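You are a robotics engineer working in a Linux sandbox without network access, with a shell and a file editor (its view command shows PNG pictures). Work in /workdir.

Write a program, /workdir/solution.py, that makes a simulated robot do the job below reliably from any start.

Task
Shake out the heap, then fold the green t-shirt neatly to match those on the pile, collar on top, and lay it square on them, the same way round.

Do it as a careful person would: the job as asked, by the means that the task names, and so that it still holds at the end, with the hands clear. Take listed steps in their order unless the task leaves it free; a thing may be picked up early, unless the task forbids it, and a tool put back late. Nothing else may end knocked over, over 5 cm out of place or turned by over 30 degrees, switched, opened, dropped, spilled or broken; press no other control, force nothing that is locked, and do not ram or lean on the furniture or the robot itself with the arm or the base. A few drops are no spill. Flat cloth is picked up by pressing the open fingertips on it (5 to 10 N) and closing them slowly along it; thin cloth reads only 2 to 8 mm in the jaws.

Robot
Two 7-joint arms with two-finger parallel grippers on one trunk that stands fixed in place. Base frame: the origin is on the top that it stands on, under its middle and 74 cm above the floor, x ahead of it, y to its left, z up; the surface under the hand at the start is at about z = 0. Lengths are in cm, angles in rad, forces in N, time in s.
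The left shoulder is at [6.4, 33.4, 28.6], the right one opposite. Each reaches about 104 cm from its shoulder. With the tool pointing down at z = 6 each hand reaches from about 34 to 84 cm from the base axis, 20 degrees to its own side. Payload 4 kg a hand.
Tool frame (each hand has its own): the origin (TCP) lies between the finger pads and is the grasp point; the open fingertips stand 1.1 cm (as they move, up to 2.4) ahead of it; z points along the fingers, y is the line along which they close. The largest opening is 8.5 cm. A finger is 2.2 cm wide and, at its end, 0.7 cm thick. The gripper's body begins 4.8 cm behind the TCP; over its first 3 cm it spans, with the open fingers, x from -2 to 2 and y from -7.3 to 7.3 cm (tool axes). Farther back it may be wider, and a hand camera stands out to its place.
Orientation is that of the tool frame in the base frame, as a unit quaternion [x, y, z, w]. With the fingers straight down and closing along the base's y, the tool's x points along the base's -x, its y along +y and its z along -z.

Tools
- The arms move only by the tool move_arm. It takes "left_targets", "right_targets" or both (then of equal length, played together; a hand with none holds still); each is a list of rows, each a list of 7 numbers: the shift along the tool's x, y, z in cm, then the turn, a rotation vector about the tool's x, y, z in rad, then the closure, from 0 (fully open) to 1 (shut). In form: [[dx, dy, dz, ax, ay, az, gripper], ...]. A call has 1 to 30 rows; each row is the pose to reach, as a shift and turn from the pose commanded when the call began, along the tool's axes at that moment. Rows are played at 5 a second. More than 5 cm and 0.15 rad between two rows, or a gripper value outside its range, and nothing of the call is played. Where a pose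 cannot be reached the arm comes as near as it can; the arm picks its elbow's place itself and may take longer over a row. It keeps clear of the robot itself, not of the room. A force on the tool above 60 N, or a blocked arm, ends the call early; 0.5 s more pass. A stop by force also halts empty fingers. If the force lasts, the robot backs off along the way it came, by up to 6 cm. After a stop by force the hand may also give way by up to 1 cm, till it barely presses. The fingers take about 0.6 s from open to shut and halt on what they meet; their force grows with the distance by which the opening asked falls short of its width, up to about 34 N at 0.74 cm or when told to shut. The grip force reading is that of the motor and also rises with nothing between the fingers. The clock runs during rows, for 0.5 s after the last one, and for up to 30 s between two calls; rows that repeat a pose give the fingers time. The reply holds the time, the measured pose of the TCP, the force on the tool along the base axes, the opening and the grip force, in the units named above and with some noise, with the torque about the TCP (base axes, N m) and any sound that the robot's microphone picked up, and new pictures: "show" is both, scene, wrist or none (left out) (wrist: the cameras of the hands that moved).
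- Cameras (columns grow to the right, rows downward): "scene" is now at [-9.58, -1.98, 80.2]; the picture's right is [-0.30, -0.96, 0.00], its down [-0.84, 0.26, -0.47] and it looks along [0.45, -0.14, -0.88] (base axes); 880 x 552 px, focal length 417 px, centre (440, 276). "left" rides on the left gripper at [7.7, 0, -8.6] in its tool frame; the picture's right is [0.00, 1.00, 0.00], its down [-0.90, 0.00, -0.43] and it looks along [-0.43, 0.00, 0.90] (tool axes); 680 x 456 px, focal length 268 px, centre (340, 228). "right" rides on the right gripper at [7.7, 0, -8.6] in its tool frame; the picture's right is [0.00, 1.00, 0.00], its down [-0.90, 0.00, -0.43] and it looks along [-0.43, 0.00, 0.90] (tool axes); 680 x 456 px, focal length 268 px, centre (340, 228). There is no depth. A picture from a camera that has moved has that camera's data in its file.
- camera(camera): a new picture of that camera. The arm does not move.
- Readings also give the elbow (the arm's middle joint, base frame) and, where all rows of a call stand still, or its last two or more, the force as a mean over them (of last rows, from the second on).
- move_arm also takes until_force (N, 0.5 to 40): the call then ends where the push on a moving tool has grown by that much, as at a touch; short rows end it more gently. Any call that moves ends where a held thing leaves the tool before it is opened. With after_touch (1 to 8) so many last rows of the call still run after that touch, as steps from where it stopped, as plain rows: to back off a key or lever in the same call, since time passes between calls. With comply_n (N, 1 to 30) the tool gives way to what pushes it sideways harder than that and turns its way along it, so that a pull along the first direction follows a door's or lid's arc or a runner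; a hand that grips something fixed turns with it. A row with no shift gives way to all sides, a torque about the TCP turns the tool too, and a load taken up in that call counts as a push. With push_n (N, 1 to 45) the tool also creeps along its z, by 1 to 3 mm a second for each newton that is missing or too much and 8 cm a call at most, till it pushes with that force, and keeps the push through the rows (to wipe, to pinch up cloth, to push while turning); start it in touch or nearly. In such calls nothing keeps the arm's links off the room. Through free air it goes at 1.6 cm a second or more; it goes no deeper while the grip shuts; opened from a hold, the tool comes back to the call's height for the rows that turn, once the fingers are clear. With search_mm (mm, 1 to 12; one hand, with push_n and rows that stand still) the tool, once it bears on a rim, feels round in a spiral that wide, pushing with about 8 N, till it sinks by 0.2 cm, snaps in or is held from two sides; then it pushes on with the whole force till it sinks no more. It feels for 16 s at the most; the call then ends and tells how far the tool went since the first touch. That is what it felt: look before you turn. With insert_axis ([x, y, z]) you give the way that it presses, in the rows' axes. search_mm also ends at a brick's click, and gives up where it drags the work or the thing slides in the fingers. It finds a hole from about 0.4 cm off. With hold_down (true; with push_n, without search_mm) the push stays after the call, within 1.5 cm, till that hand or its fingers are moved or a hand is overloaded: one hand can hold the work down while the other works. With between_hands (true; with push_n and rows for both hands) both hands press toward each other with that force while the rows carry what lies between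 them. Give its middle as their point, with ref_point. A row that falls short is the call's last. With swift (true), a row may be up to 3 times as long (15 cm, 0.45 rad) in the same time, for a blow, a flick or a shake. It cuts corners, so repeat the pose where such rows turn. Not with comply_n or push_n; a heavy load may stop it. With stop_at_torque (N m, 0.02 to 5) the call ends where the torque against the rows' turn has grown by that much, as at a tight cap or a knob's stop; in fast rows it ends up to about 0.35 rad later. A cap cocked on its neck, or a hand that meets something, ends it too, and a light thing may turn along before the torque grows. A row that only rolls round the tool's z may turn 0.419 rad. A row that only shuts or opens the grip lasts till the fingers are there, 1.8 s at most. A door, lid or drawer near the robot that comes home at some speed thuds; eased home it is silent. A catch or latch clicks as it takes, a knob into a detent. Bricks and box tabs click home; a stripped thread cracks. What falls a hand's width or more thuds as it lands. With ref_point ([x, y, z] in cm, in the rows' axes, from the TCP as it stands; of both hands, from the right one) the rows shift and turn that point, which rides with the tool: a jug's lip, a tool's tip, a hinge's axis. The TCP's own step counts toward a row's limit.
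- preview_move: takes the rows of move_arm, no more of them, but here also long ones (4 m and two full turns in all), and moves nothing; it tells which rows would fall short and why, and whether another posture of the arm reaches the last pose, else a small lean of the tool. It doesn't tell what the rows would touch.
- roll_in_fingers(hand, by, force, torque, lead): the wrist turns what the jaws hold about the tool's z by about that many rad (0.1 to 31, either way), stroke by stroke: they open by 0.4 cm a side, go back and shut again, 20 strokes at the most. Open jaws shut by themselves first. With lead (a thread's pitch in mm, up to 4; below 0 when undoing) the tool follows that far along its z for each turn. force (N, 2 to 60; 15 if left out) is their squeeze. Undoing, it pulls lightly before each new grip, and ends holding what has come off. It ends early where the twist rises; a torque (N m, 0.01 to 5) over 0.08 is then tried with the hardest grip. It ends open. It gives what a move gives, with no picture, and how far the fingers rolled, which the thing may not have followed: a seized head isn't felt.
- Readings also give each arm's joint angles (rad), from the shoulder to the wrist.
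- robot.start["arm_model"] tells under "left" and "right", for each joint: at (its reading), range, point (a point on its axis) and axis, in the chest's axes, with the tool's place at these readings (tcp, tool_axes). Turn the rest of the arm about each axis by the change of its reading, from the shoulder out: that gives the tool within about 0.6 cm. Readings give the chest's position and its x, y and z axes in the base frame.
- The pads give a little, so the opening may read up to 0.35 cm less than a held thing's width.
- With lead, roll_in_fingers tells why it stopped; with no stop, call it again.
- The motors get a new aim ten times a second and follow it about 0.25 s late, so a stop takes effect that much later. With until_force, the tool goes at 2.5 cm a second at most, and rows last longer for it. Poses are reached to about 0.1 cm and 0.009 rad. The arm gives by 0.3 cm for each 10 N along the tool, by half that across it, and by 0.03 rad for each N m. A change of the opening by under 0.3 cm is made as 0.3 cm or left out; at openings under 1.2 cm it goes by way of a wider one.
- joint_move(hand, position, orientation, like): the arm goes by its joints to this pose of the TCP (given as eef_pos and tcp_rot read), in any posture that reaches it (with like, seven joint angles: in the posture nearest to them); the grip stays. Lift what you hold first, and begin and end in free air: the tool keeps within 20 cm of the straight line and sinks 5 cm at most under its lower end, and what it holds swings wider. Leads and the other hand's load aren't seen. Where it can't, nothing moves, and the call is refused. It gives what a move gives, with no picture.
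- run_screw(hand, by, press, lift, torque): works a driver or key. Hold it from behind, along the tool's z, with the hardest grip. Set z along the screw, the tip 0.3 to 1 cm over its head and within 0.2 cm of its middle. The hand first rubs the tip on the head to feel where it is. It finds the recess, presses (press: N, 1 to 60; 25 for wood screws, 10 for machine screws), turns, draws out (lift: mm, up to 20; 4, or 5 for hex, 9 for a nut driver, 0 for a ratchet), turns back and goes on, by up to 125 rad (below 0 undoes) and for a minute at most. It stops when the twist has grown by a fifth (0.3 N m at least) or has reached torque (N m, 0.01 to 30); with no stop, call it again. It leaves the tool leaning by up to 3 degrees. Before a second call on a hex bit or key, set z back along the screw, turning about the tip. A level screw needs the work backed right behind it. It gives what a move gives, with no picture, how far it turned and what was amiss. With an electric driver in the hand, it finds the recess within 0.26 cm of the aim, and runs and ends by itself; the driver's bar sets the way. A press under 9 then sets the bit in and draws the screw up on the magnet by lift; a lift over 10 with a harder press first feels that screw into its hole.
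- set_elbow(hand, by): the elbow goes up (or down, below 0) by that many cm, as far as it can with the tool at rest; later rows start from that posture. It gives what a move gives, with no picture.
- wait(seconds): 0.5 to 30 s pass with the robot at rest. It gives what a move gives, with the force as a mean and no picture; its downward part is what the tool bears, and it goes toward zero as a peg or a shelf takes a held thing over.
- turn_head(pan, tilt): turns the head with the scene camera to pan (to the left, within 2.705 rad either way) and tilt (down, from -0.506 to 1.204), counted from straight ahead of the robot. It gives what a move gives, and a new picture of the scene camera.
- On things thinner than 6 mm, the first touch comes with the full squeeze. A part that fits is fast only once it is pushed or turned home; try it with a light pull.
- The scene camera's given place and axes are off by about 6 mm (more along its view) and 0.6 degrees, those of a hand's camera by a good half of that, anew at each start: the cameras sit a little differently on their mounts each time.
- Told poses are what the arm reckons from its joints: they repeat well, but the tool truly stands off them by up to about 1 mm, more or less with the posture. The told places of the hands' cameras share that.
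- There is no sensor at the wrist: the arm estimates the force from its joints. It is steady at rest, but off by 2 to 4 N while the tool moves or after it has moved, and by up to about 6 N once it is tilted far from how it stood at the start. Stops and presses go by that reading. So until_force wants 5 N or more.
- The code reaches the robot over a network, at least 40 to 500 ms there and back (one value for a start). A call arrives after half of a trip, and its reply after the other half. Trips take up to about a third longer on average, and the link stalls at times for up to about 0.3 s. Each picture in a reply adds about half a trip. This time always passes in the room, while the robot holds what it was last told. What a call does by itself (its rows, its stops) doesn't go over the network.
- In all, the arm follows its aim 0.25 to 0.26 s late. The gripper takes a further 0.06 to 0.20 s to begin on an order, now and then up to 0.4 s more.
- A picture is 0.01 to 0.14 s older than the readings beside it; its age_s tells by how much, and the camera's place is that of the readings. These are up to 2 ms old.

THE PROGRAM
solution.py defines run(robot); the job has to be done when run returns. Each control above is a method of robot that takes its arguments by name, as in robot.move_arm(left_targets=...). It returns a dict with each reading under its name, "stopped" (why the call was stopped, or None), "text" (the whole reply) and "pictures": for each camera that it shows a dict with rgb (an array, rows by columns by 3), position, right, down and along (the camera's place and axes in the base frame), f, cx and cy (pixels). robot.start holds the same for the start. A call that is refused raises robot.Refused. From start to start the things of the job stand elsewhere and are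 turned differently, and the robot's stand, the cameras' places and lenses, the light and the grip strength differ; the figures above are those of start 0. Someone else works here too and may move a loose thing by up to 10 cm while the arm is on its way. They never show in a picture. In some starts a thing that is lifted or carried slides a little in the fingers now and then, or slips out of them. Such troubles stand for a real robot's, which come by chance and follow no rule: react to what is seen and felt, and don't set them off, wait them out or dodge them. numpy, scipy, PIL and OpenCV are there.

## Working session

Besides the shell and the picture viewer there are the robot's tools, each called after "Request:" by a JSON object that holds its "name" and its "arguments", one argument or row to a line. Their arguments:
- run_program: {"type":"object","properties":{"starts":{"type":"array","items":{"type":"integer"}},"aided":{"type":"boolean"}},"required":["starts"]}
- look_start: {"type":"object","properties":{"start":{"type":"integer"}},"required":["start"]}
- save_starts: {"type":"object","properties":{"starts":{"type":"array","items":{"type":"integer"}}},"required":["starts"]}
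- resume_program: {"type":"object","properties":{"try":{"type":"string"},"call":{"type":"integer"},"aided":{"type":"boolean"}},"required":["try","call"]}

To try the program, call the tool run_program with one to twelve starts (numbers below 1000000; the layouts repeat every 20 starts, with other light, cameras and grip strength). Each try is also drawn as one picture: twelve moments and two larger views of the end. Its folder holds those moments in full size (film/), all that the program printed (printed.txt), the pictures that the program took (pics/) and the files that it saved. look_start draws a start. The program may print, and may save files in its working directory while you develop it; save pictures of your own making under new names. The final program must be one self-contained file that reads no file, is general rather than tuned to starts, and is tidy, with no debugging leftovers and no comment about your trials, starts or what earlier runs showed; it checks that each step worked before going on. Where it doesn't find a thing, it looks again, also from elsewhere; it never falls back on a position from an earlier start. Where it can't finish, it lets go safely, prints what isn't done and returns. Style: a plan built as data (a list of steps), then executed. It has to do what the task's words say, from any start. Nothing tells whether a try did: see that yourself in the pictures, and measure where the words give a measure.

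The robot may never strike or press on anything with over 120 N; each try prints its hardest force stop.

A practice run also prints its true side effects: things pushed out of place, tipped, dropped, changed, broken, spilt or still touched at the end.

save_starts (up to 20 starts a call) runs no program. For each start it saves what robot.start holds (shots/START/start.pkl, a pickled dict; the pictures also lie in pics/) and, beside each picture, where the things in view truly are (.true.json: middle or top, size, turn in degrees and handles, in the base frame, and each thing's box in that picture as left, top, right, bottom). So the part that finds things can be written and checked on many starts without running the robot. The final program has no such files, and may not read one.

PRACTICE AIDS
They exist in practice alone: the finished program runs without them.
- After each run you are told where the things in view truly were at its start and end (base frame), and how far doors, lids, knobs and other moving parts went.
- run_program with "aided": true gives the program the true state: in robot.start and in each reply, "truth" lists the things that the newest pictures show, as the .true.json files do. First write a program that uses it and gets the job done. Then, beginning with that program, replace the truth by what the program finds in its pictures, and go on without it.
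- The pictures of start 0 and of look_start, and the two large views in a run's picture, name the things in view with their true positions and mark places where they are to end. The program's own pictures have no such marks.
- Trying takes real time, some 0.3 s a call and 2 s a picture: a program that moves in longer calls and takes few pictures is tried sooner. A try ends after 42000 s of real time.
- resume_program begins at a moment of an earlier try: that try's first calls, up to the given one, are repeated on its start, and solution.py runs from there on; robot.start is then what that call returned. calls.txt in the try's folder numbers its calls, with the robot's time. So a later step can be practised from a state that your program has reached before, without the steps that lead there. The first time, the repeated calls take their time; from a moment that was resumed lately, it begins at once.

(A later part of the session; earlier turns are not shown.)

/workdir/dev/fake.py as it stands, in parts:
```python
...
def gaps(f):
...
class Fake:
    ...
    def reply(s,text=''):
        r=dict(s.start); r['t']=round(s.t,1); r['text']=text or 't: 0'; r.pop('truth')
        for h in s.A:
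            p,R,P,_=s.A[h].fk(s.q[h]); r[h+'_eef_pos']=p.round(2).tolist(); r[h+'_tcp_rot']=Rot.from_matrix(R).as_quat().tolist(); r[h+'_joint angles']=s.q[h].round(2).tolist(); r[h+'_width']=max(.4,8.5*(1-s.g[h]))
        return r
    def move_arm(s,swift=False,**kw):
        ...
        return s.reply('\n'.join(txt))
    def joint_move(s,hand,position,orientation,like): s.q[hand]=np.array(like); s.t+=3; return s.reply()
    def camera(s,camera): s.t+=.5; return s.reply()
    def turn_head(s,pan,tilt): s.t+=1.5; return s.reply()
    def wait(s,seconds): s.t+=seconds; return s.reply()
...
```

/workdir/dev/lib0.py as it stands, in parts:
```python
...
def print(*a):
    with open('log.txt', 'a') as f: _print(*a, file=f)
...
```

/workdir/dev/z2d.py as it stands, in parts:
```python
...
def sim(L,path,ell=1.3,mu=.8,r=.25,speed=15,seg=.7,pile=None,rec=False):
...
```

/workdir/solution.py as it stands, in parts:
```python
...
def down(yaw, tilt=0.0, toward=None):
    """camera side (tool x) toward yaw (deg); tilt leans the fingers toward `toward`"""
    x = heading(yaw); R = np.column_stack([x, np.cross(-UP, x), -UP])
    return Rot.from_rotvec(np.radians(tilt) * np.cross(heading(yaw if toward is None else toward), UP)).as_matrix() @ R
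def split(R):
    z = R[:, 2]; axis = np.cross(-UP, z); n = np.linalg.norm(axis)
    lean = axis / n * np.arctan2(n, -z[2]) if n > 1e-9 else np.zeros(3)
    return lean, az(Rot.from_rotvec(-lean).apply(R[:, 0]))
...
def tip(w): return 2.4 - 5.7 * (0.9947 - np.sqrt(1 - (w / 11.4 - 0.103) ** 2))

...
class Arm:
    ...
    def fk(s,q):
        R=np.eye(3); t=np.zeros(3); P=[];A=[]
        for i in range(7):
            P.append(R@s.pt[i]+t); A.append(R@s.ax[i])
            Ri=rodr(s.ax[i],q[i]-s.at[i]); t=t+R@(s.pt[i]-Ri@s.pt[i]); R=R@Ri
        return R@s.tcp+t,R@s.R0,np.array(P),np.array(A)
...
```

View /workdir/pics/a.png

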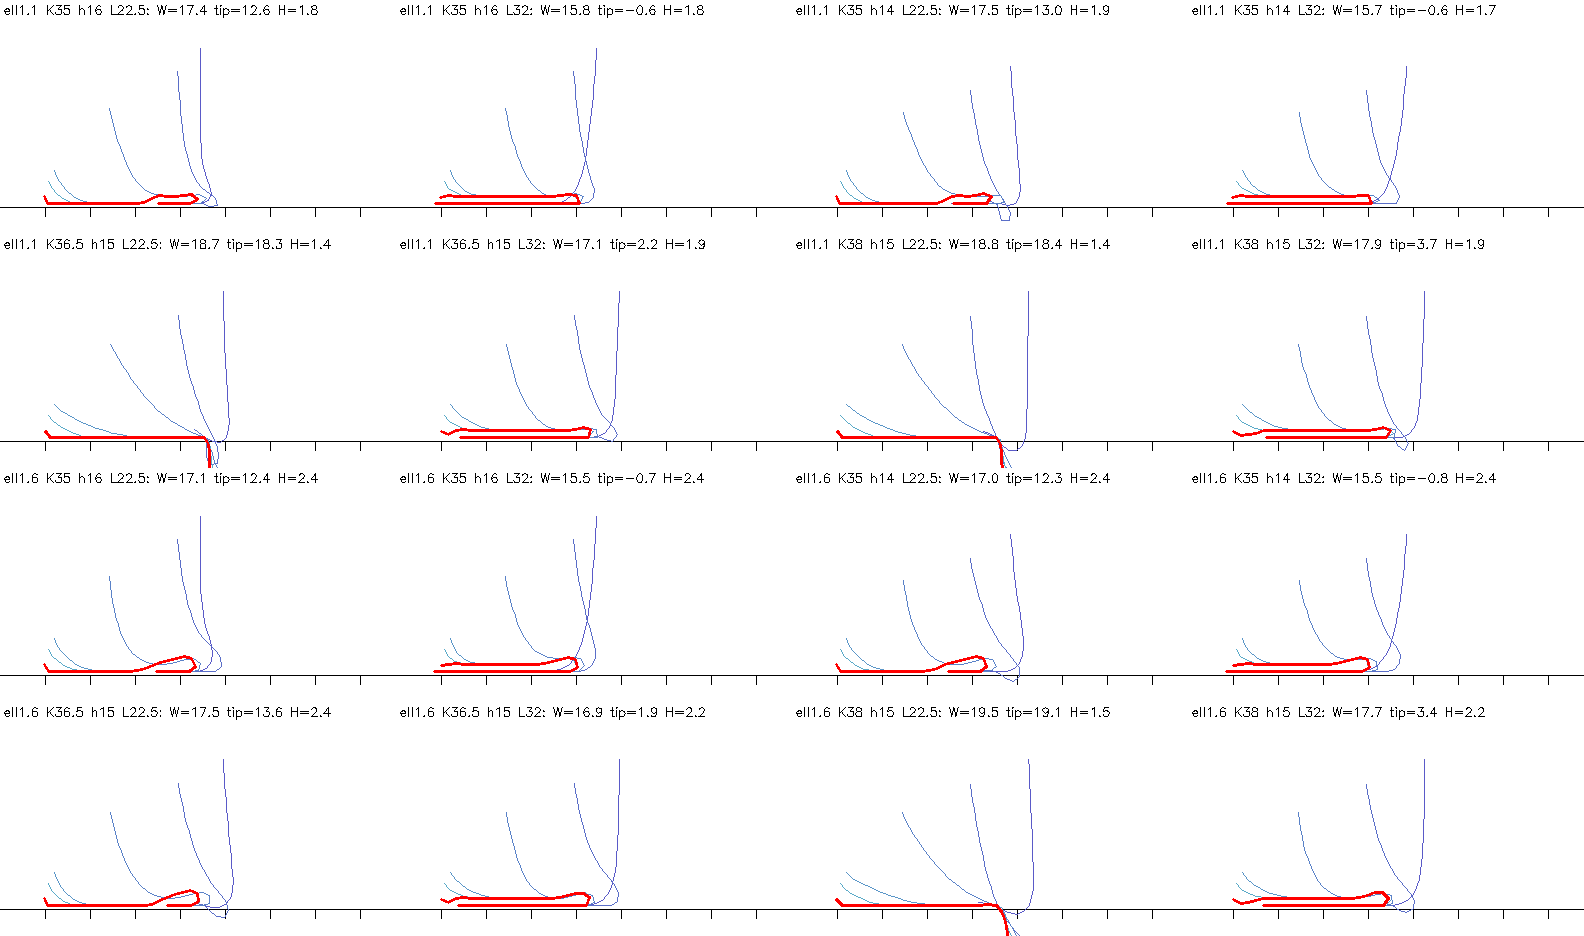

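```bash
cd /workdir/dev; cat > t.py <<'E'
from z2d import *
import itertools, multiprocessing as mp
def zpath(x0,xr,h,bul,top=35):
    return [(x0,top),(xr,h),(xr-5,h-bul),(5,10.5),(-.3,2.2),(0,1)]
def ev(a):
    res=[]
    for (ell,mu),(L,dz,edge) in itertools.product(((1.1,.5),(1.7,.8)),((22.7,0,17.7),(21.7,.8,17),(23.7,-.8,17),(21.7,-.8,17),(31,0,17.7))):
        S=sim(L,[(x,z+dz*(z>3)) for x,z in zpath(*a)],ell,mu,r=.4,seg=.9,pile=(-1.2,edge))[-1]
        res.append('OFF' if S[:,1].min()<-.3 else f'{S[:,0].max()+.4:.1f}/{S[:,0].max()-S[-1,0]:.0f}')
    return a,res
A=[(xr-(35-h)*sl,xr,h,bul) for sl in (1,.75) for xr,h in ((16.5,17.5),(17.5,17.5),(18.5,17.5),(17,16),(18,16),(19,16),(16,16)) for bul in (1,)]
with mp.Pool(2) as p:
    for a,r in p.imap(ev,A): print(np.round(a,1),*r)
E
python3 t.py
```

```text
[-1.  16.5 17.5  1. ] 15.9/5 16.4/2 15.9/7 16.3/4 15.8/14 15.8/4 15.8/2 15.6/6 15.8/4 15.5/13
[ 0.  17.5 17.5  1. ] 16.9/5 17.1/2 16.3/6 16.4/4 16.8/14 16.2/4 16.4/2 16.4/6 16.1/3 16.0/13
[ 1.  18.5 17.5  1. ] 17.0/4 OFF 16.8/6 17.2/3 17.0/13 16.7/3 16.6/1 16.8/6 16.6/3 16.7/13
[-2 17 16  1] 15.9/5 16.2/3 15.2/7 15.8/5 15.9/14 15.5/5 15.5/3 15.4/7 15.4/5 15.1/14
[-1 18 16  1] 16.4/5 16.5/2 16.0/7 16.3/4 15.9/14 15.9/5 16.0/2 15.8/6 15.9/4 15.6/14
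[ 0 19 16  1] 16.7/5 OFF 16.1/6 16.5/4 16.9/14 16.5/4 16.5/2 16.4/6 16.1/4 16.2/13
[-3 16 16  1] 15.5/6 16.0/3 15.0/8 15.4/5 14.0/15 14.8/5 15.0/3 14.7/7 14.9/5 13.7/15
[ 3.4 16.5 17.5  1. ] 16.5/4 16.4/2 16.7/6 16.4/4 17.1/12 16.3/4 15.9/2 17.0/5 16.2/3 17.4/12
[ 4.4 17.5 17.5  1. ] 17.1/4 16.9/2 16.9/5 16.7/4 18.2/12 16.7/3 16.6/1 17.5/5 16.6/3 18.2/11
[ 5.4 18.5 17.5  1. ] 17.4/4 OFF 17.8/5 17.0/3 18.6/11 17.1/3 16.6/1 17.8/4 17.2/2 18.7/11
[ 2.8 17.  16.   1. ] 16.4/5 16.4/3 16.6/6 16.1/5 17.5/13 16.2/4 15.9/2 16.8/6 15.9/4 17.3/12
[ 3.8 18.  16.   1. ] 16.7/5 16.5/2 16.7/6 16.5/4 18.3/12 16.4/4 16.2/2 17.3/5 16.5/3 17.9/12
[ 4.8 19.  16.   1. ] 17.0/4 OFF 17.6/5 17.0/3 18.6/12 17.1/3 OFF 17.5/4 16.9/3 18.6/11
[ 1.8 16.  16.   1. ] 15.8/5 16.0/3 16.0/7 15.7/5 17.0/13 15.7/5 15.2/3 16.3/6 15.6/4 16.7/13
```

```bash
cd /workdir/dev; cat > c1.py <<'E'
"""Shake out a t-shirt, fold it like those on the pile and lay it on them.

Every stage is a pinch with both hands, a lift that lets the cloth hang flat, and a laying path.
A path that turns back half way leaves a fold, with the part laid first underneath.
Lengths are in cm and angles in degrees; a heading is counted from the base's x towards its y.
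"""
from collections import namedtuple

import cv2
import numpy as np
from scipy.spatial.transform import Rotation as Rot

HANDS = ("left", "right")
SIDE = {"left": 1, "right": -1}
UP = np.array([0.0, 0.0, 1.0])

# The robot.
SHOULDER = {"left": np.array([6.4, 33.4, 28.6]), "right": np.array([6.4, -33.4, 28.6])}
WRIST_REACH = (26.0, 69.0)      # from the shoulder to the wrist
WRIST = 31.0                    # from the wrist to the TCP
TIP = 2.4                       # from the TCP to the shut fingertips
OPENING = 8.5
CAMERA = np.array([7.7, 0.0, -8.6 - TIP])       # from the fingertips, in the tool's axes


class Trouble(Exception):
    """A step did not work; the text says what was seen or felt."""


# ---------------------------------------------------------------- geometry

def heading(angle):
    return np.array([np.cos(np.radians(angle)), np.sin(np.radians(angle)), 0.0])


def bearing(v):
    return float(np.degrees(np.arctan2(v[1], v[0])))


def wrap(angle):
    return (angle + 180) % 360 - 180


def level(p, z=0.0):
    return np.array([p[0], p[1], z], float)


def span(a, b):
    return float(np.hypot(a[0] - b[0], a[1] - b[1]))


class Frame(namedtuple("Frame", "origin angle")):
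    """A place and a heading; at() counts along the heading, to its left and upward."""

    def at(self, along=0.0, left=0.0, up=0.0):
        along, left, up = (np.asarray(v, float)[..., None] for v in (along, left, up))
        return self.origin + along * heading(self.angle) + left * heading(self.angle + 90) + up * UP

    def local(self, p):
        d = np.asarray(p) - self.origin
        return d @ heading(self.angle), d @ heading(self.angle + 90)


class Pose(namedtuple("Pose", "tip yaw lean", defaults=(np.zeros(3),))):
    """A hand: where its shut fingertips are, the heading of its camera side, and how far
    (the length of lean) and which way its fingers point off straight down."""

    @classmethod
    def of(cls, tcp, axes):
        z = axes[:, 2]
        lean = heading(bearing(z)) * np.degrees(np.arctan2(np.hypot(z[0], z[1]), -z[2]))
        upright = Rot.from_rotvec(-np.radians(np.cross(lean, UP))).apply(axes[:, 0])
        return cls(tcp + TIP * z, bearing(upright), lean)

    @property
    def axes(self):
        x = heading(self.yaw)
        upright = np.column_stack([x, np.cross(x, UP), -UP])
        return Rot.from_rotvec(np.radians(np.cross(self.lean, UP))).as_matrix() @ upright

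    @property
    def tcp(self):
        return self.tip - TIP * self.axes[:, 2]

    def roll(self, hand):
        """The wrist's turn from its middle position."""
        return wrap(self.yaw - bearing(self.tip - SHOULDER[hand]))

    def in_reach(self, hand):
        """The same pose, leaned just enough for the arm to reach it."""
        pose, outward = self, heading(bearing(self.tip - SHOULDER[hand]))
        for _ in range(50):
            reach = np.linalg.norm(pose.tcp - WRIST * pose.axes[:, 2] - SHOULDER[hand])
            if WRIST_REACH[0] <= reach <= WRIST_REACH[1]:
                break
            pose = pose._replace(lean=pose.lean + (outward if reach > WRIST_REACH[1] else -outward))
        return pose

    def towards(self, goal, hand, t):
        """The pose part of the way to goal; the wrist turns the way that avoids its stop."""
        swing = wrap(bearing(goal.tip - SHOULDER[hand]) - bearing(self.tip - SHOULDER[hand]))
        turn = goal.roll(hand) - self.roll(hand) + swing
        if abs(wrap(turn)) < 20:
            turn = wrap(turn)
        return Pose(self.tip + (goal.tip - self.tip) * t, self.yaw + turn * t,
                    self.lean + (goal.lean - self.lean) * t)


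class Arm:
    """Kinematics of one arm, to name its elbow-up posture for a pose."""

    def __init__(self, start, hand):
        model, chest = start["arm_model"][hand], np.array(start["chest position"])
        self.hand, self.zero, self.range = hand, np.array(model["at"]), np.array(model["range"])
        self.points, self.axes = np.array(model["point"]) + chest, np.array(model["axis"])
        self.tcp, self.tool = np.array(model["tcp"]) + chest, Rot.from_matrix(np.array(model["tool_axes"]).T)

    def forward(self, q):
        turn, shift, points, axes = Rot.identity(), np.zeros(3), [], []
        for point, axis, angle in zip(self.points, self.axes, q - self.zero):
            points.append(turn.apply(point) + shift)
            axes.append(turn.apply(axis))
            joint = Rot.from_rotvec(axis * angle)
            shift, turn = shift + turn.apply(point - joint.apply(point)), turn * joint
        return turn.apply(self.tcp) + shift, turn * self.tool, np.array(points), np.array(axes)

    def posture(self, pose):
        side, goal = SIDE[self.hand], Rot.from_matrix(pose.axes)
        outward = bearing(pose.tcp - WRIST * pose.axes[:, 2] - SHOULDER[self.hand])
        q = np.array([-side * np.radians(outward), 0.5, 0, 1.5, 0, 1.1, 0])
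        tcp, tool, _, _ = self.forward(q)
        q[6] = -side * np.radians(wrap(pose.yaw - Pose.of(tcp, tool.as_matrix()).yaw))
        for _ in range(25):
            tcp, tool, points, axes = self.forward(q)
            error = np.r_[(pose.tcp - tcp) / 100, 0.3 * (goal * tool.inv()).as_rotvec()]
            jacobian = np.vstack([np.cross(axes, (tcp - points) / 100).T, 0.3 * axes.T])
            jacobian[:, 2] = 0
            step = jacobian.T @ np.linalg.solve(jacobian @ jacobian.T + 1e-4 * np.eye(6), error)
            q = np.clip(q + step * 0.3 / max(0.3, np.abs(step).max()), *self.range.T)
        return q


# ---------------------------------------------------------------- motion

Leg = namedtuple("Leg", "poses opening rows", defaults=(None, 1))
Leg.__doc__ = "A straight piece of a move: goals by hand, the opening at its end, its least number of rows."


class Hands:
    """Moves both hands along legs and keeps the newest readings."""

    def __init__(self, robot):
        self.robot, self.readings = robot, robot.start
        self.opening = {h: OPENING * float(robot.start[h + "_width"] > 1.5) for h in HANDS}

    def pose(self, hand):
        axes = Rot.from_quat(self.readings[hand + "_tcp_rot"]).as_matrix()
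        return Pose.of(np.array(self.readings[hand + "_eef_pos"], float), axes)

    def raised(self, height, hands=HANDS):
        """The present poses, moved up to that height if they are lower."""
        poses = {h: self.pose(h) for h in hands}
        return {h: p._replace(tip=level(p.tip, max(height, p.tip[2]))) for h, p in poses.items()}

    def empty(self, hands=HANDS):
        return [h for h in hands if self.readings[h + "_width"] < 0.08]

    def rows(self, legs, step, turn):
        hands = list(legs[0].poses)
        now = {h: (self.pose(h), self.opening[h]) for h in hands}
        rows = []
        for leg in legs:
            goal = {h: (leg.poses[h].in_reach(h), now[h][1] if leg.opening is None else leg.opening) for h in hands}
            count = leg.rows
            for h in hands:
                way = [now[h][0].towards(goal[h][0], h, t) for t in np.linspace(0, 1, 7)]
                for a, b in zip(way, way[1:]):
                    angle = np.degrees(Rot.from_matrix(a.axes.T @ b.axes).magnitude())
                    count = max(count, int(np.ceil(6 * max(np.linalg.norm(b.tcp - a.tcp) / step, angle / turn))))
            for t in np.arange(1, count + 1) / count:
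                rows.append({h: (now[h][0].towards(goal[h][0], h, t), now[h][1] + (goal[h][1] - now[h][1]) * t)
                             for h in hands})
            now = goal
        return rows

    def move(self, *legs, step=4.6, swift=False, show=None, **options):
        """Plays the legs, step cm a row at most; returns the pictures asked for."""
        rows = self.rows(legs, 11 if swift else step, 18 if swift else 7.8)
        for first in range(0, len(rows), 30):
            part, targets = rows[first:first + 30], {}
            for h in part[0]:
                here = self.pose(h)
                targets[h + "_targets"] = [
                    [*(here.axes.T @ (pose.tcp - here.tcp)).tolist(),
                     *Rot.from_matrix(here.axes.T @ pose.axes).as_rotvec().tolist(),
                     float(np.clip(1 - opening / OPENING, 0, 1))] for pose, opening in (row[h] for row in part)]
                self.opening[h] = part[-1][h][1]
            if swift:
                options["swift"] = True
            if show and first + 30 >= len(rows):
                options["show"] = show
            self.readings = self.robot.move_arm(**targets, **options)
            if self.readings["stopped"]:
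                if "until_force" in options:
                    break
                raise Trouble(self.readings["stopped"])
        return self.readings.get("pictures", {})

    def travel(self, hand, pose):
        """Takes an empty hand through free air to the pose and ends with the elbow up."""
        pose = pose.in_reach(hand)
        try:
            self.readings = self.robot.joint_move(
                hand=hand, position=pose.tcp.tolist(), orientation=Rot.from_matrix(pose.axes).as_quat().tolist(),
                like=Arm(self.robot.start, hand).posture(pose).tolist())
        except self.robot.Refused:
            self.move(Leg({hand: pose}))

    def look_down(self, hand, spot, yaw, height=48.0):
        """A picture from that height straight above the spot."""
        pose = Pose(np.zeros(3), yaw, 7.5 * heading(yaw))
        self.travel(hand, pose._replace(tip=level(spot, height) - pose.axes @ CAMERA))
        return self.robot.camera(camera=hand)["pictures"][hand]
E
cat > dbg.py <<'E'


# ---- development logging
import time as _time
_print = print
def print(*a):
    with open('log.txt', 'a') as f: _print(*a, file=f)
class Spy:
    def __init__(s, robot):
        s.__dict__.update(robot=robot, start=robot.start, Refused=robot.Refused, t0=_time.time(), n=0)
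    def __getattr__(s, name):
        def call(**kw):
            import traceback
            tag = "/".join(f.name for f in traceback.extract_stack()[:-1] if f.filename == __file__ and f.name not in ("run", "move", "core_run", "call"))
            s.n += 1
            try: r = getattr(s.robot, name)(**kw)
            except Exception as e: print(f"#{s.n} {tag} {name} REFUSED {e}"); raise
            hs = [h for h in HANDS if h + "_targets" in kw or kw.get("hand") == h]
            print(f"#{s.n} {tag} {name} rows={len(kw.get(hs[0] + '_targets', [])) if hs else ''} t={r.get('t')} real={_time.time()-s.t0:.0f} {r.get('stopped') or ''}", *[f"\n    {h[0]} p={r[h+'_eef_pos']} F={r[h+'_force']} w={r[h+'_width']} g={r[h+'_grip_force']} q={np.round(r[h+'_joint angles'],2).tolist()}" for h in hs])
            for l in r["text"].split("\n"):
                if l and not l.startswith(("left_", "right_", "t:", "chest", "head", "left joints", "right joints")): print("    !", l)
            for t in r.get("truth") or []:
                if "club" in t["name"] and name == "move_arm": print("    T", t["centre"], t["own_corners"], t["neck"], t["lies_open"])
            return r
        return call
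E
cat > s1.py <<'E'

def run(robot):
    T = robot.start["truth"]; robot = Spy(robot); g = Hands(robot)
    c = np.array([t for t in T if "club" in t["name"]][0]["centre"]); p = np.array(max((q for q in T if "folded" in q["name"]), key=lambda q: q["centre"][2])["centre"])
    if c[0] < 10:
        g.travel("left", Pose(np.array([30, 30, 36.]), 0))
    else: g.travel("left", Pose(np.array([30, 18, 36.]), -40))
    g.look_down("right", p, 25)
    g.look_down("right", p + 14 * heading(115), 25)
    g.travel("right", Pose(np.array([42, -34, 36.]), 25))
    g.look_down("left", c, -65)
    g.travel("left", Pose(np.array([30, 22, 36.]), -40))
    robot.turn_head(pan=-0.2, tilt=1.15)
E
cat c1.py dbg.py s1.py > ../solution.py; sed -i 's/^    def camera(s,camera): s.t+=.5; return s.reply()/    def camera(s,camera): s.t+=.5; return s.reply()/' fake.py; python3 - <<'E'
s=open('fake.py').read()
s=s.replace("""    def joint_move(s,hand,position,orientation,like): s.q[hand]=np.array(like); s.t+=3; return s.reply()""","""    def joint_move(s,hand,position,orientation,like):
        s.q[hand]=np.array(like); s.t+=3; d,nm=gaps(s); p,R,_,_=s.A[hand].fk(s.q[hand]); e=np.linalg.norm(p-position)+30*(Rot.from_quat(orientation).inv()*Rot.from_matrix(R)).magnitude()
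        return s.reply((f'gap {d:.1f} {nm}' if d<2 else '')+(f' @short {e:.1f}' if e>.5 else ''))""")
open('fake.py','w').write(s)
E
python3 fake.py $(seq 0 19) 2>&1 | grep -E "=====|!|^#|Error|line" | grep -B1 -E "=====|!|Error|line" | grep -vE "^--|turn_head" | cut -c1-150
```

```text
===== 0
===== 1
#1 travel joint_move rows=0 t=3 real=0  
    ! gap -0.9 rightlink-endwall
===== 2
#4 look_down/travel joint_move rows=0 t=9.5 real=0  
    ! gap -0.3 rightupper-backwall
===== 3
#4 look_down/travel joint_move rows=0 t=9.5 real=0  
    ! gap -4.7 rightupper-backwall
===== 4
===== 5
===== 6
#4 look_down/travel joint_move rows=0 t=9.5 real=0  
    ! gap -1.1 rightupper-backwall
===== 7
===== 8
===== 9
===== 10
#1 travel joint_move rows=0 t=3 real=0  
    ! gap 0.7 rightupper-backwall
===== 11
#1 travel joint_move rows=0 t=3 real=0  
    ! gap 1.4 rightlink-endwall
===== 12
===== 13
#4 look_down/travel joint_move rows=0 t=9.5 real=0  
    ! gap -0.4 rightupper-backwall
===== 14
#4 look_down/travel joint_move rows=0 t=9.5 real=0  
    ! gap -3.6 rightupper-backwall
===== 15
===== 16
#1 travel joint_move rows=0 t=3 real=0  
    ! gap -0.6 rightlink-endwall
===== 17
===== 18
===== 19
```

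```bash
cd /workdir; ls; ls dev; ls runs | tail -20; cat dev/c1.py; cat dev/dbg.py; cat dev/s1.py
```

```text
dev
pics
runs
shots
solution.py
start0
c1.py
common.py
dbg.py
fake.py
kin.py
lib0.py
p1.py
p2.py
p3.py
p4.py
s1.py
t.py
z2d.py
004_start14
004_start15
004_start16
004_start17
004_start18
004_start3
004_start7
004_start9
005_start0
005_start1
005_start11
005_start12
005_start13
005_start14
005_start17
005_start18
005_start2
005_start3
005_start6
005_start7
"""Shake out a t-shirt, fold it like those on the pile and lay it on them.

Every stage is a pinch with both hands, a lift that lets the cloth hang flat, and a laying path.
A path that turns back half way leaves a fold, with the part laid first underneath.
Lengths are in cm and angles in degrees; a heading is counted from the base's x towards its y.
"""
from collections import namedtuple

import cv2
import numpy as np
from scipy.spatial.transform import Rotation as Rot

HANDS = ("left", "right")
SIDE = {"left": 1, "right": -1}
UP = np.array([0.0, 0.0, 1.0])

# The robot.
SHOULDER = {"left": np.array([6.4, 33.4, 28.6]), "right": np.array([6.4, -33.4, 28.6])}
WRIST_REACH = (26.0, 69.0)      # from the shoulder to the wrist
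WRIST = 31.0                    # from the wrist to the TCP
TIP = 2.4                       # from the TCP to the shut fingertips
OPENING = 8.5
CAMERA = np.array([7.7, 0.0, -8.6 - TIP])       # from the fingertips, in the tool's axes


class Trouble(Exception):
    """A step did not work; the text says what was seen or felt."""


# ---------------------------------------------------------------- geometry

def heading(angle):
    return np.array([np.cos(np.radians(angle)), np.sin(np.radians(angle)), 0.0])


def bearing(v):
    return float(np.degrees(np.arctan2(v[1], v[0])))


def wrap(angle):
    return (angle + 180) % 360 - 180


def level(p, z=0.0):
    return np.array([p[0], p[1], z], float)


def span(a, b):
    return float(np.hypot(a[0] - b[0], a[1] - b[1]))


class Frame(namedtuple("Frame", "origin angle")):
    """A place and a heading; at() counts along the heading, to its left and upward."""

    def at(self, along=0.0, left=0.0, up=0.0):
        along, left, up = (np.asarray(v, float)[..., None] for v in (along, left, up))
        return self.origin + along * heading(self.angle) + left * heading(self.angle + 90) + up * UP

    def local(self, p):
        d = np.asarray(p) - self.origin
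        return d @ heading(self.angle), d @ heading(self.angle + 90)


class Pose(namedtuple("Pose", "tip yaw lean", defaults=(np.zeros(3),))):
    """A hand: where its shut fingertips are, the heading of its camera side, and how far
    (the length of lean) and which way its fingers point off straight down."""

    @classmethod
    def of(cls, tcp, axes):
        z = axes[:, 2]
        lean = heading(bearing(z)) * np.degrees(np.arctan2(np.hypot(z[0], z[1]), -z[2]))
        upright = Rot.from_rotvec(-np.radians(np.cross(lean, UP))).apply(axes[:, 0])
        return cls(tcp + TIP * z, bearing(upright), lean)

    @property
    def axes(self):
        x = heading(self.yaw)
        upright = np.column_stack([x, np.cross(x, UP), -UP])
        return Rot.from_rotvec(np.radians(np.cross(self.lean, UP))).as_matrix() @ upright

    @property
    def tcp(self):
        return self.tip - TIP * self.axes[:, 2]

    def roll(self, hand):
        """The wrist's turn from its middle position."""
        return wrap(self.yaw - bearing(self.tip - SHOULDER[hand]))

    def in_reach(self, hand):
        """The same pose, leaned just enough for the arm to reach it."""
        pose, outward = self, heading(bearing(self.tip - SHOULDER[hand]))
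        for _ in range(50):
            reach = np.linalg.norm(pose.tcp - WRIST * pose.axes[:, 2] - SHOULDER[hand])
            if WRIST_REACH[0] <= reach <= WRIST_REACH[1]:
                break
            pose = pose._replace(lean=pose.lean + (outward if reach > WRIST_REACH[1] else -outward))
        return pose

    def towards(self, goal, hand, t):
        """The pose part of the way to goal; the wrist turns the way that avoids its stop."""
        swing = wrap(bearing(goal.tip - SHOULDER[hand]) - bearing(self.tip - SHOULDER[hand]))
        turn = goal.roll(hand) - self.roll(hand) + swing
        if abs(wrap(turn)) < 20:
            turn = wrap(turn)
        return Pose(self.tip + (goal.tip - self.tip) * t, self.yaw + turn * t,
                    self.lean + (goal.lean - self.lean) * t)


class Arm:
    """Kinematics of one arm, to name its elbow-up posture for a pose."""

    def __init__(self, start, hand):
        model, chest = start["arm_model"][hand], np.array(start["chest position"])
        self.hand, self.zero, self.range = hand, np.array(model["at"]), np.array(model["range"])
        self.points, self.axes = np.array(model["point"]) + chest, np.array(model["axis"])
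        self.tcp, self.tool = np.array(model["tcp"]) + chest, Rot.from_matrix(np.array(model["tool_axes"]).T)

    def forward(self, q):
        turn, shift, points, axes = Rot.identity(), np.zeros(3), [], []
        for point, axis, angle in zip(self.points, self.axes, q - self.zero):
            points.append(turn.apply(point) + shift)
            axes.append(turn.apply(axis))
            joint = Rot.from_rotvec(axis * angle)
            shift, turn = shift + turn.apply(point - joint.apply(point)), turn * joint
        return turn.apply(self.tcp) + shift, turn * self.tool, np.array(points), np.array(axes)

    def posture(self, pose):
        side, goal = SIDE[self.hand], Rot.from_matrix(pose.axes)
        outward = bearing(pose.tcp - WRIST * pose.axes[:, 2] - SHOULDER[self.hand])
        q = np.array([-side * np.radians(outward), 0.5, 0, 1.5, 0, 1.1, 0])
        tcp, tool, _, _ = self.forward(q)
        q[6] = -side * np.radians(wrap(pose.yaw - Pose.of(tcp, tool.as_matrix()).yaw))
        for _ in range(25):
            tcp, tool, points, axes = self.forward(q)
            error = np.r_[(pose.tcp - tcp) / 100, 0.3 * (goal * tool.inv()).as_rotvec()]
            jacobian = np.vstack([np.cross(axes, (tcp - points) / 100).T, 0.3 * axes.T])
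            jacobian[:, 2] = 0
            step = jacobian.T @ np.linalg.solve(jacobian @ jacobian.T + 1e-4 * np.eye(6), error)
            q = np.clip(q + step * 0.3 / max(0.3, np.abs(step).max()), *self.range.T)
        return q


# ---------------------------------------------------------------- motion

Leg = namedtuple("Leg", "poses opening rows", defaults=(None, 1))
Leg.__doc__ = "A straight piece of a move: goals by hand, the opening at its end, its least number of rows."


class Hands:
    """Moves both hands along legs and keeps the newest readings."""

    def __init__(self, robot):
        self.robot, self.readings = robot, robot.start
        self.opening = {h: OPENING * float(robot.start[h + "_width"] > 1.5) for h in HANDS}

    def pose(self, hand):
        axes = Rot.from_quat(self.readings[hand + "_tcp_rot"]).as_matrix()
        return Pose.of(np.array(self.readings[hand + "_eef_pos"], float), axes)

    def raised(self, height, hands=HANDS):
        """The present poses, moved up to that height if they are lower."""
        poses = {h: self.pose(h) for h in hands}
        return {h: p._replace(tip=level(p.tip, max(height, p.tip[2]))) for h, p in poses.items()}

    def empty(self, hands=HANDS):
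        return [h for h in hands if self.readings[h + "_width"] < 0.08]

    def rows(self, legs, step, turn):
        hands = list(legs[0].poses)
        now = {h: (self.pose(h), self.opening[h]) for h in hands}
        rows = []
        for leg in legs:
            goal = {h: (leg.poses[h].in_reach(h), now[h][1] if leg.opening is None else leg.opening) for h in hands}
            count = leg.rows
            for h in hands:
                way = [now[h][0].towards(goal[h][0], h, t) for t in np.linspace(0, 1, 7)]
                for a, b in zip(way, way[1:]):
                    angle = np.degrees(Rot.from_matrix(a.axes.T @ b.axes).magnitude())
                    count = max(count, int(np.ceil(6 * max(np.linalg.norm(b.tcp - a.tcp) / step, angle / turn))))
            for t in np.arange(1, count + 1) / count:
                rows.append({h: (now[h][0].towards(goal[h][0], h, t), now[h][1] + (goal[h][1] - now[h][1]) * t)
                             for h in hands})
            now = goal
        return rows

    def move(self, *legs, step=4.6, swift=False, show=None, **options):
        """Plays the legs, step cm a row at most; returns the pictures asked for."""
        rows = self.rows(legs, 11 if swift else step, 18 if swift else 7.8)
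        for first in range(0, len(rows), 30):
            part, targets = rows[first:first + 30], {}
            for h in part[0]:
                here = self.pose(h)
                targets[h + "_targets"] = [
                    [*(here.axes.T @ (pose.tcp - here.tcp)).tolist(),
                     *Rot.from_matrix(here.axes.T @ pose.axes).as_rotvec().tolist(),
                     float(np.clip(1 - opening / OPENING, 0, 1))] for pose, opening in (row[h] for row in part)]
                self.opening[h] = part[-1][h][1]
            if swift:
                options["swift"] = True
            if show and first + 30 >= len(rows):
                options["show"] = show
            self.readings = self.robot.move_arm(**targets, **options)
            if self.readings["stopped"]:
                if "until_force" in options:
                    break
                raise Trouble(self.readings["stopped"])
        return self.readings.get("pictures", {})

    def travel(self, hand, pose):
        """Takes an empty hand through free air to the pose and ends with the elbow up."""
        pose = pose.in_reach(hand)
        try:
            self.readings = self.robot.joint_move(
                hand=hand, position=pose.tcp.tolist(), orientation=Rot.from_matrix(pose.axes).as_quat().tolist(),
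                like=Arm(self.robot.start, hand).posture(pose).tolist())
        except self.robot.Refused:
            self.move(Leg({hand: pose}))

    def look_down(self, hand, spot, yaw, height=48.0):
        """A picture from that height straight above the spot."""
        pose = Pose(np.zeros(3), yaw, 7.5 * heading(yaw))
        self.travel(hand, pose._replace(tip=level(spot, height) - pose.axes @ CAMERA))
        return self.robot.camera(camera=hand)["pictures"][hand]


# ---- development logging
import time as _time
_print = print
def print(*a):
    with open('log.txt', 'a') as f: _print(*a, file=f)
class Spy:
    def __init__(s, robot):
        s.__dict__.update(robot=robot, start=robot.start, Refused=robot.Refused, t0=_time.time(), n=0)
    def __getattr__(s, name):
        def call(**kw):
            import traceback
            tag = "/".join(f.name for f in traceback.extract_stack()[:-1] if f.filename == __file__ and f.name not in ("run", "move", "core_run", "call"))
            s.n += 1
            try: r = getattr(s.robot, name)(**kw)
            except Exception as e: print(f"#{s.n} {tag} {name} REFUSED {e}"); raise
            hs = [h for h in HANDS if h + "_targets" in kw or kw.get("hand") == h]
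            print(f"#{s.n} {tag} {name} rows={len(kw.get(hs[0] + '_targets', [])) if hs else ''} t={r.get('t')} real={_time.time()-s.t0:.0f} {r.get('stopped') or ''}", *[f"\n    {h[0]} p={r[h+'_eef_pos']} F={r[h+'_force']} w={r[h+'_width']} g={r[h+'_grip_force']} q={np.round(r[h+'_joint angles'],2).tolist()}" for h in hs])
            for l in r["text"].split("\n"):
                if l and not l.startswith(("left_", "right_", "t:", "chest", "head", "left joints", "right joints")): print("    !", l)
            for t in r.get("truth") or []:
                if "club" in t["name"] and name == "move_arm": print("    T", t["centre"], t["own_corners"], t["neck"], t["lies_open"])
            return r
        return call

def run(robot):
    T = robot.start["truth"]; robot = Spy(robot); g = Hands(robot)
    c = np.array([t for t in T if "club" in t["name"]][0]["centre"]); p = np.array(max((q for q in T if "folded" in q["name"]), key=lambda q: q["centre"][2])["centre"])
    if c[0] < 10:
        g.travel("left", Pose(np.array([30, 30, 36.]), 0))
    else: g.travel("left", Pose(np.array([30, 18, 36.]), -40))
    g.look_down("right", p, 25)
    g.look_down("right", p + 14 * heading(115), 25)
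    g.travel("right", Pose(np.array([42, -34, 36.]), 25))
    g.look_down("left", c, -65)
    g.travel("left", Pose(np.array([30, 22, 36.]), -40))
    robot.turn_head(pan=-0.2, tilt=1.15)
```

```bash
cd /workdir/dev; cat fake.py; cat common.py
```

```text
"""kinematics-only stand-in for dry runs"""
import sys, numpy as np
from common import *; from kin import *
def segd(a,b,c,d):
    A=a+np.linspace(0,1,12)[:,None]*(b-a); B=c+np.linspace(0,1,12)[:,None]*(d-c)
    return np.linalg.norm(A[:,None]-B[None],axis=-1).min()
def caps(A,q):
    p,R,P,_=A.fk(q); x,y,z=R.T
    return {'base':(P[0]*[1,1,0],P[1],4.7),'upper':(P[1],P[3],4.7),'fore':(P[3],P[5],4.2),'wrist':(P[5],p-8*z,4.0),'fing':(p-5*z,p+1.5*z,1.6),'link':(p-5.5*z-4.3*y,p-5.5*z+4.3*y,2),'cam':(p-9.5*z,p-9.5*z+7.7*x,2.6),'vis':(p-18*z+5*x-3*y,p-18*z+5*x+3*y,2.2)}
MAST={'foot':(np.zeros(3),np.array([0,0,6.]),5.5),'brk':(np.array([-7,0,11.]),np.array([4,0,11.]),3),'pole':(np.array([0,0,12.]),np.array([-14,0,78.]),2.2),'head':(np.array([-14,-4,80.]),np.array([-14,4,80.]),5)}
def gaps(f):
    C={h:caps(f.A[h],f.q[h]) for h in f.A}; out=[]
    for a,(p,q,r) in C['left'].items():
        for b,(c,d,e) in C['right'].items(): out.append((segd(p,q,c,d)-r-e,f'L{a}-R{b}'))
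    for h in C:
        for a,(p,q,r) in C[h].items():
            if a!='base':
                for b,(c,d,e) in MAST.items(): out.append((segd(p,q,c,d)-r-e,f'{h}{a}-{b}'))
                out.append((71.5-max(p[0]-p[1],q[0]-q[1])/2**.5-r-1,f'{h}{a}-endwall')); out.append((min(p[0]+p[1],q[0]+q[1])/2**.5+36-r-1,f'{h}{a}-backwall'))
            if a in('wrist','link','cam','vis'):
                for b in('base','upper'): c,d,e=C[h][b]; out.append((segd(p,q,c,d)-r-e,f'{h}{a}-own{b}'))
    return min(out)
class Refused(Exception): pass
class Fake:
    Refused=Refused
    def __init__(s,i):
        s.start,T=load(i); s.start['truth']=T; s.A={h:Arm(s.start,h) for h in('left','right')}; s.q={h:s.A[h].at.copy() for h in s.A}; s.t=0; s.g={h:0 for h in s.A}
    def reply(s,text=''):
        r=dict(s.start); r['t']=round(s.t,1); r['text']=text or 't: 0'; r.pop('truth')
        for h in s.A:
            p,R,P,_=s.A[h].fk(s.q[h]); r[h+'_eef_pos']=p.round(2).tolist(); r[h+'_tcp_rot']=Rot.from_matrix(R).as_quat().tolist(); r[h+'_joint angles']=s.q[h].round(2).tolist(); r[h+'_width']=max(.4,8.5*(1-s.g[h]))
        return r
    def move_arm(s,swift=False,**kw):
        txt=[]; H=[h for h in s.A if kw.get(h+'_targets')]; n=len(kw[H[0]+'_targets']); assert n<=30
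        Z={h:s.A[h].fk(s.q[h])[:2] for h in H}; L=dict(Z); worst=(9,''); short=(0,'')
        for k in range(n):
            for h in H:
                r=kw[h+'_targets'][k]; p0,R0=Z[h]; lp,lR=L[h]
                p=p0+R0@r[:3]; R=R0@Rot.from_rotvec(r[3:6]).as_matrix(); assert 0<=r[6]<=1
                assert np.linalg.norm(p-lp)<=(15 if swift else 5) and Rot.from_matrix(lR.T@R).magnitude()<=(.45 if swift else .15),(h,k)
                L[h]=p,R; s.q[h],e,ev=s.A[h].track(s.q[h],p,R); s.g[h]=r[6]
                if e>.4: short=max(short,(e,f'{h} row {k}/{n} short {e:.1f} p={p.round()} q={s.q[h].round(2)}'))
            d,nm=gaps(s); worst=min(worst,(d,f'row {k}/{n} gap {d:.1f} {nm}'))
        if short[0]: txt.append('@'+short[1])
        if worst[0]<2: txt.append(worst[1])
        s.t+=n*.2+.8
        return s.reply('\n'.join(txt))
    def joint_move(s,hand,position,orientation,like):
        s.q[hand]=np.array(like); s.t+=3; d,nm=gaps(s); p,R,_,_=s.A[hand].fk(s.q[hand]); e=np.linalg.norm(p-position)+30*(Rot.from_quat(orientation).inv()*Rot.from_matrix(R)).magnitude()
        return s.reply((f'gap {d:.1f} {nm}' if d<2 else '')+(f' @short {e:.1f}' if e>.5 else ''))
    def camera(s,camera): s.t+=.5; return s.reply()
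    def turn_head(s,pan,tilt): s.t+=1.5; return s.reply()
    def wait(s,seconds): s.t+=seconds; return s.reply()
if __name__=='__main__':
    sys.path.insert(0,'/workdir'); import solution
    solution.print=print
    for i in sys.argv[1:]: print('=====',i); solution.run(Fake(int(i)))
import pickle, json, numpy as np, cv2
def load(i):
    s=pickle.load(open(f'/workdir/shots/{i}/start.pkl','rb'))
    T={}
    for c in ['scene','left','right']:
        for t in json.load(open(f'/workdir/shots/{i}/pics/000_{c}.true.json'))['things']:
            T[(t['name'],tuple(t['centre']))]=t
    return s,list(T.values())
def proj(p,P):
    d=np.asarray(P,float)-np.asarray(p['position'])
    z=d@np.asarray(p['along'])
    return np.stack([p['cx']+p['f']*(d@np.asarray(p['right']))/z,p['cy']+p['f']*(d@np.asarray(p['down']))/z],-1)
def unproj(p,uv,z=0):
    uv=np.asarray(uv,float)
    r=np.asarray(p['along'])+((uv[...,0:1]-p['cx'])*np.asarray(p['right'])+(uv[...,1:2]-p['cy'])*np.asarray(p['down']))/p['f']
    o=np.asarray(p['position'])
    return o+r*((z-o[2])/r[...,2:3])
def ortho(p,x0=-40,x1=80,y0=-80,y1=60,res=4,z=0,grid=True):
    xs=x1-(np.arange(int((x1-x0)*res))+.5)/res; ys=y1-(np.arange(int((y1-y0)*res))+.5)/res
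    X,Y=np.meshgrid(xs,ys,indexing='ij')
    uv=proj(p,np.stack([X,Y,X*0+z],-1)).astype(np.float32)
    im=cv2.remap(p['rgb'],uv[...,0],uv[...,1],cv2.INTER_LINEAR)
    if grid:
        o=im.copy()
        for x in range(int(np.ceil(x0/10)*10),int(x1)+1,10):
            r=int((x1-x)*res); cv2.line(o,(0,r),(im.shape[1],r),(255,255,0) if x else (255,0,0),1); cv2.putText(im,str(x),(2,r-2),0,.35,(255,0,255),1);cv2.putText(o,str(x),(2,r-2),0,.35,(255,0,255),1)
        for y in range(int(np.ceil(y0/10)*10),int(y1)+1,10):
            c=int((y1-y)*res); cv2.line(o,(c,0),(c,im.shape[0]),(255,255,0) if y else (255,0,0),1); cv2.putText(im,str(y),(c+2,10),0,.35,(255,0,255),1);cv2.putText(o,str(y),(c+2,10),0,.35,(255,0,255),1)
        im=cv2.addWeighted(im,.75,o,.25,0)
    return im
def loadpic(path):
    p=json.load(open(path[:-4]+'.json')); p={k:(np.array(v) if isinstance(v,list) else v) for k,v in p.items()}
    p['rgb']=cv2.imread(path)[...,::-1].copy(); return p
def tile(ims,n):
    h=max(i.shape[0] for i in ims); w=max(i.shape[1] for i in ims)
    ims=[np.pad(i,((0,h-i.shape[0]),(0,w-i.shape[1]),(0,0))) for i in ims]
    while len(ims)%n: ims.append(ims[0]*0)
    return np.vstack([np.hstack(ims[k:k+n]) for k in range(0,len(ims),n)])
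def save(path,im): cv2.imwrite(path,im[...,::-1])
import glob
def gm(im,g=.7): return (255*(im/255.)**g).astype(np.uint8)
def pics(run,cam=''): return sorted(glob.glob(f'/workdir/runs/{run}/pics/*{cam}.png'))
def sheet(paths,n=3,k=1.,out='v',flip=()):
    ims=[]
    for i,p in enumerate(paths):
        im=gm(loadpic(p)['rgb'])
        if i in flip: im=im[::-1,::-1].copy()
        im=cv2.resize(im,None,fx=k*680/im.shape[1],fy=k*680/im.shape[1],interpolation=cv2.INTER_AREA)
        cv2.putText(im,p.split('/')[-3]+' '+p.split('/')[-1][:-4],(5,15),0,.5,(255,0,0),1); ims.append(im)
    save(f'/workdir/pics/{out}.png',tile(ims,n))
def crop(path,c,w,h=None,size=600,g=.6):
    p=loadpic(path); h=h or w
    if len(c)==3: c=proj(p,c)
    im=cv2.getRectSubPix(p['rgb'],(int(w),int(h)),(float(c[0]),float(c[1])))
    return gm(cv2.resize(im,None,fx=size/w,fy=size/w,interpolation=cv2.INTER_CUBIC),g)
def hd(a): return np.array([np.cos(np.radians(a)),np.sin(np.radians(a)),0])
def rortho(p,c,a,half=18,res=14,z=0):
    "top view about c; picture up = heading a"
    n=int(2*half*res); t=half-(np.arange(n)+.5)/res
    P=np.array([c[0],c[1],z])+t[:,None,None]*hd(a)+t[None,:,None]*hd(a+90)
    uv=proj(p,P).astype(np.float32); return cv2.remap(p['rgb'],uv[...,0],uv[...,1],cv2.INTER_LINEAR)
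def rpx(q,c,a,half=18,res=14):
    d=np.array([q[0]-c[0],q[1]-c[1],0]); return int((half-d@hd(a+90))*res),int((half-d@hd(a))*res)
def truth(i):
    s,T=load(i); return s,[t for t in T if 'club' in t['name']][0],max((q for q in T if 'folded' in q['name']),key=lambda q:q['centre'][2])
```

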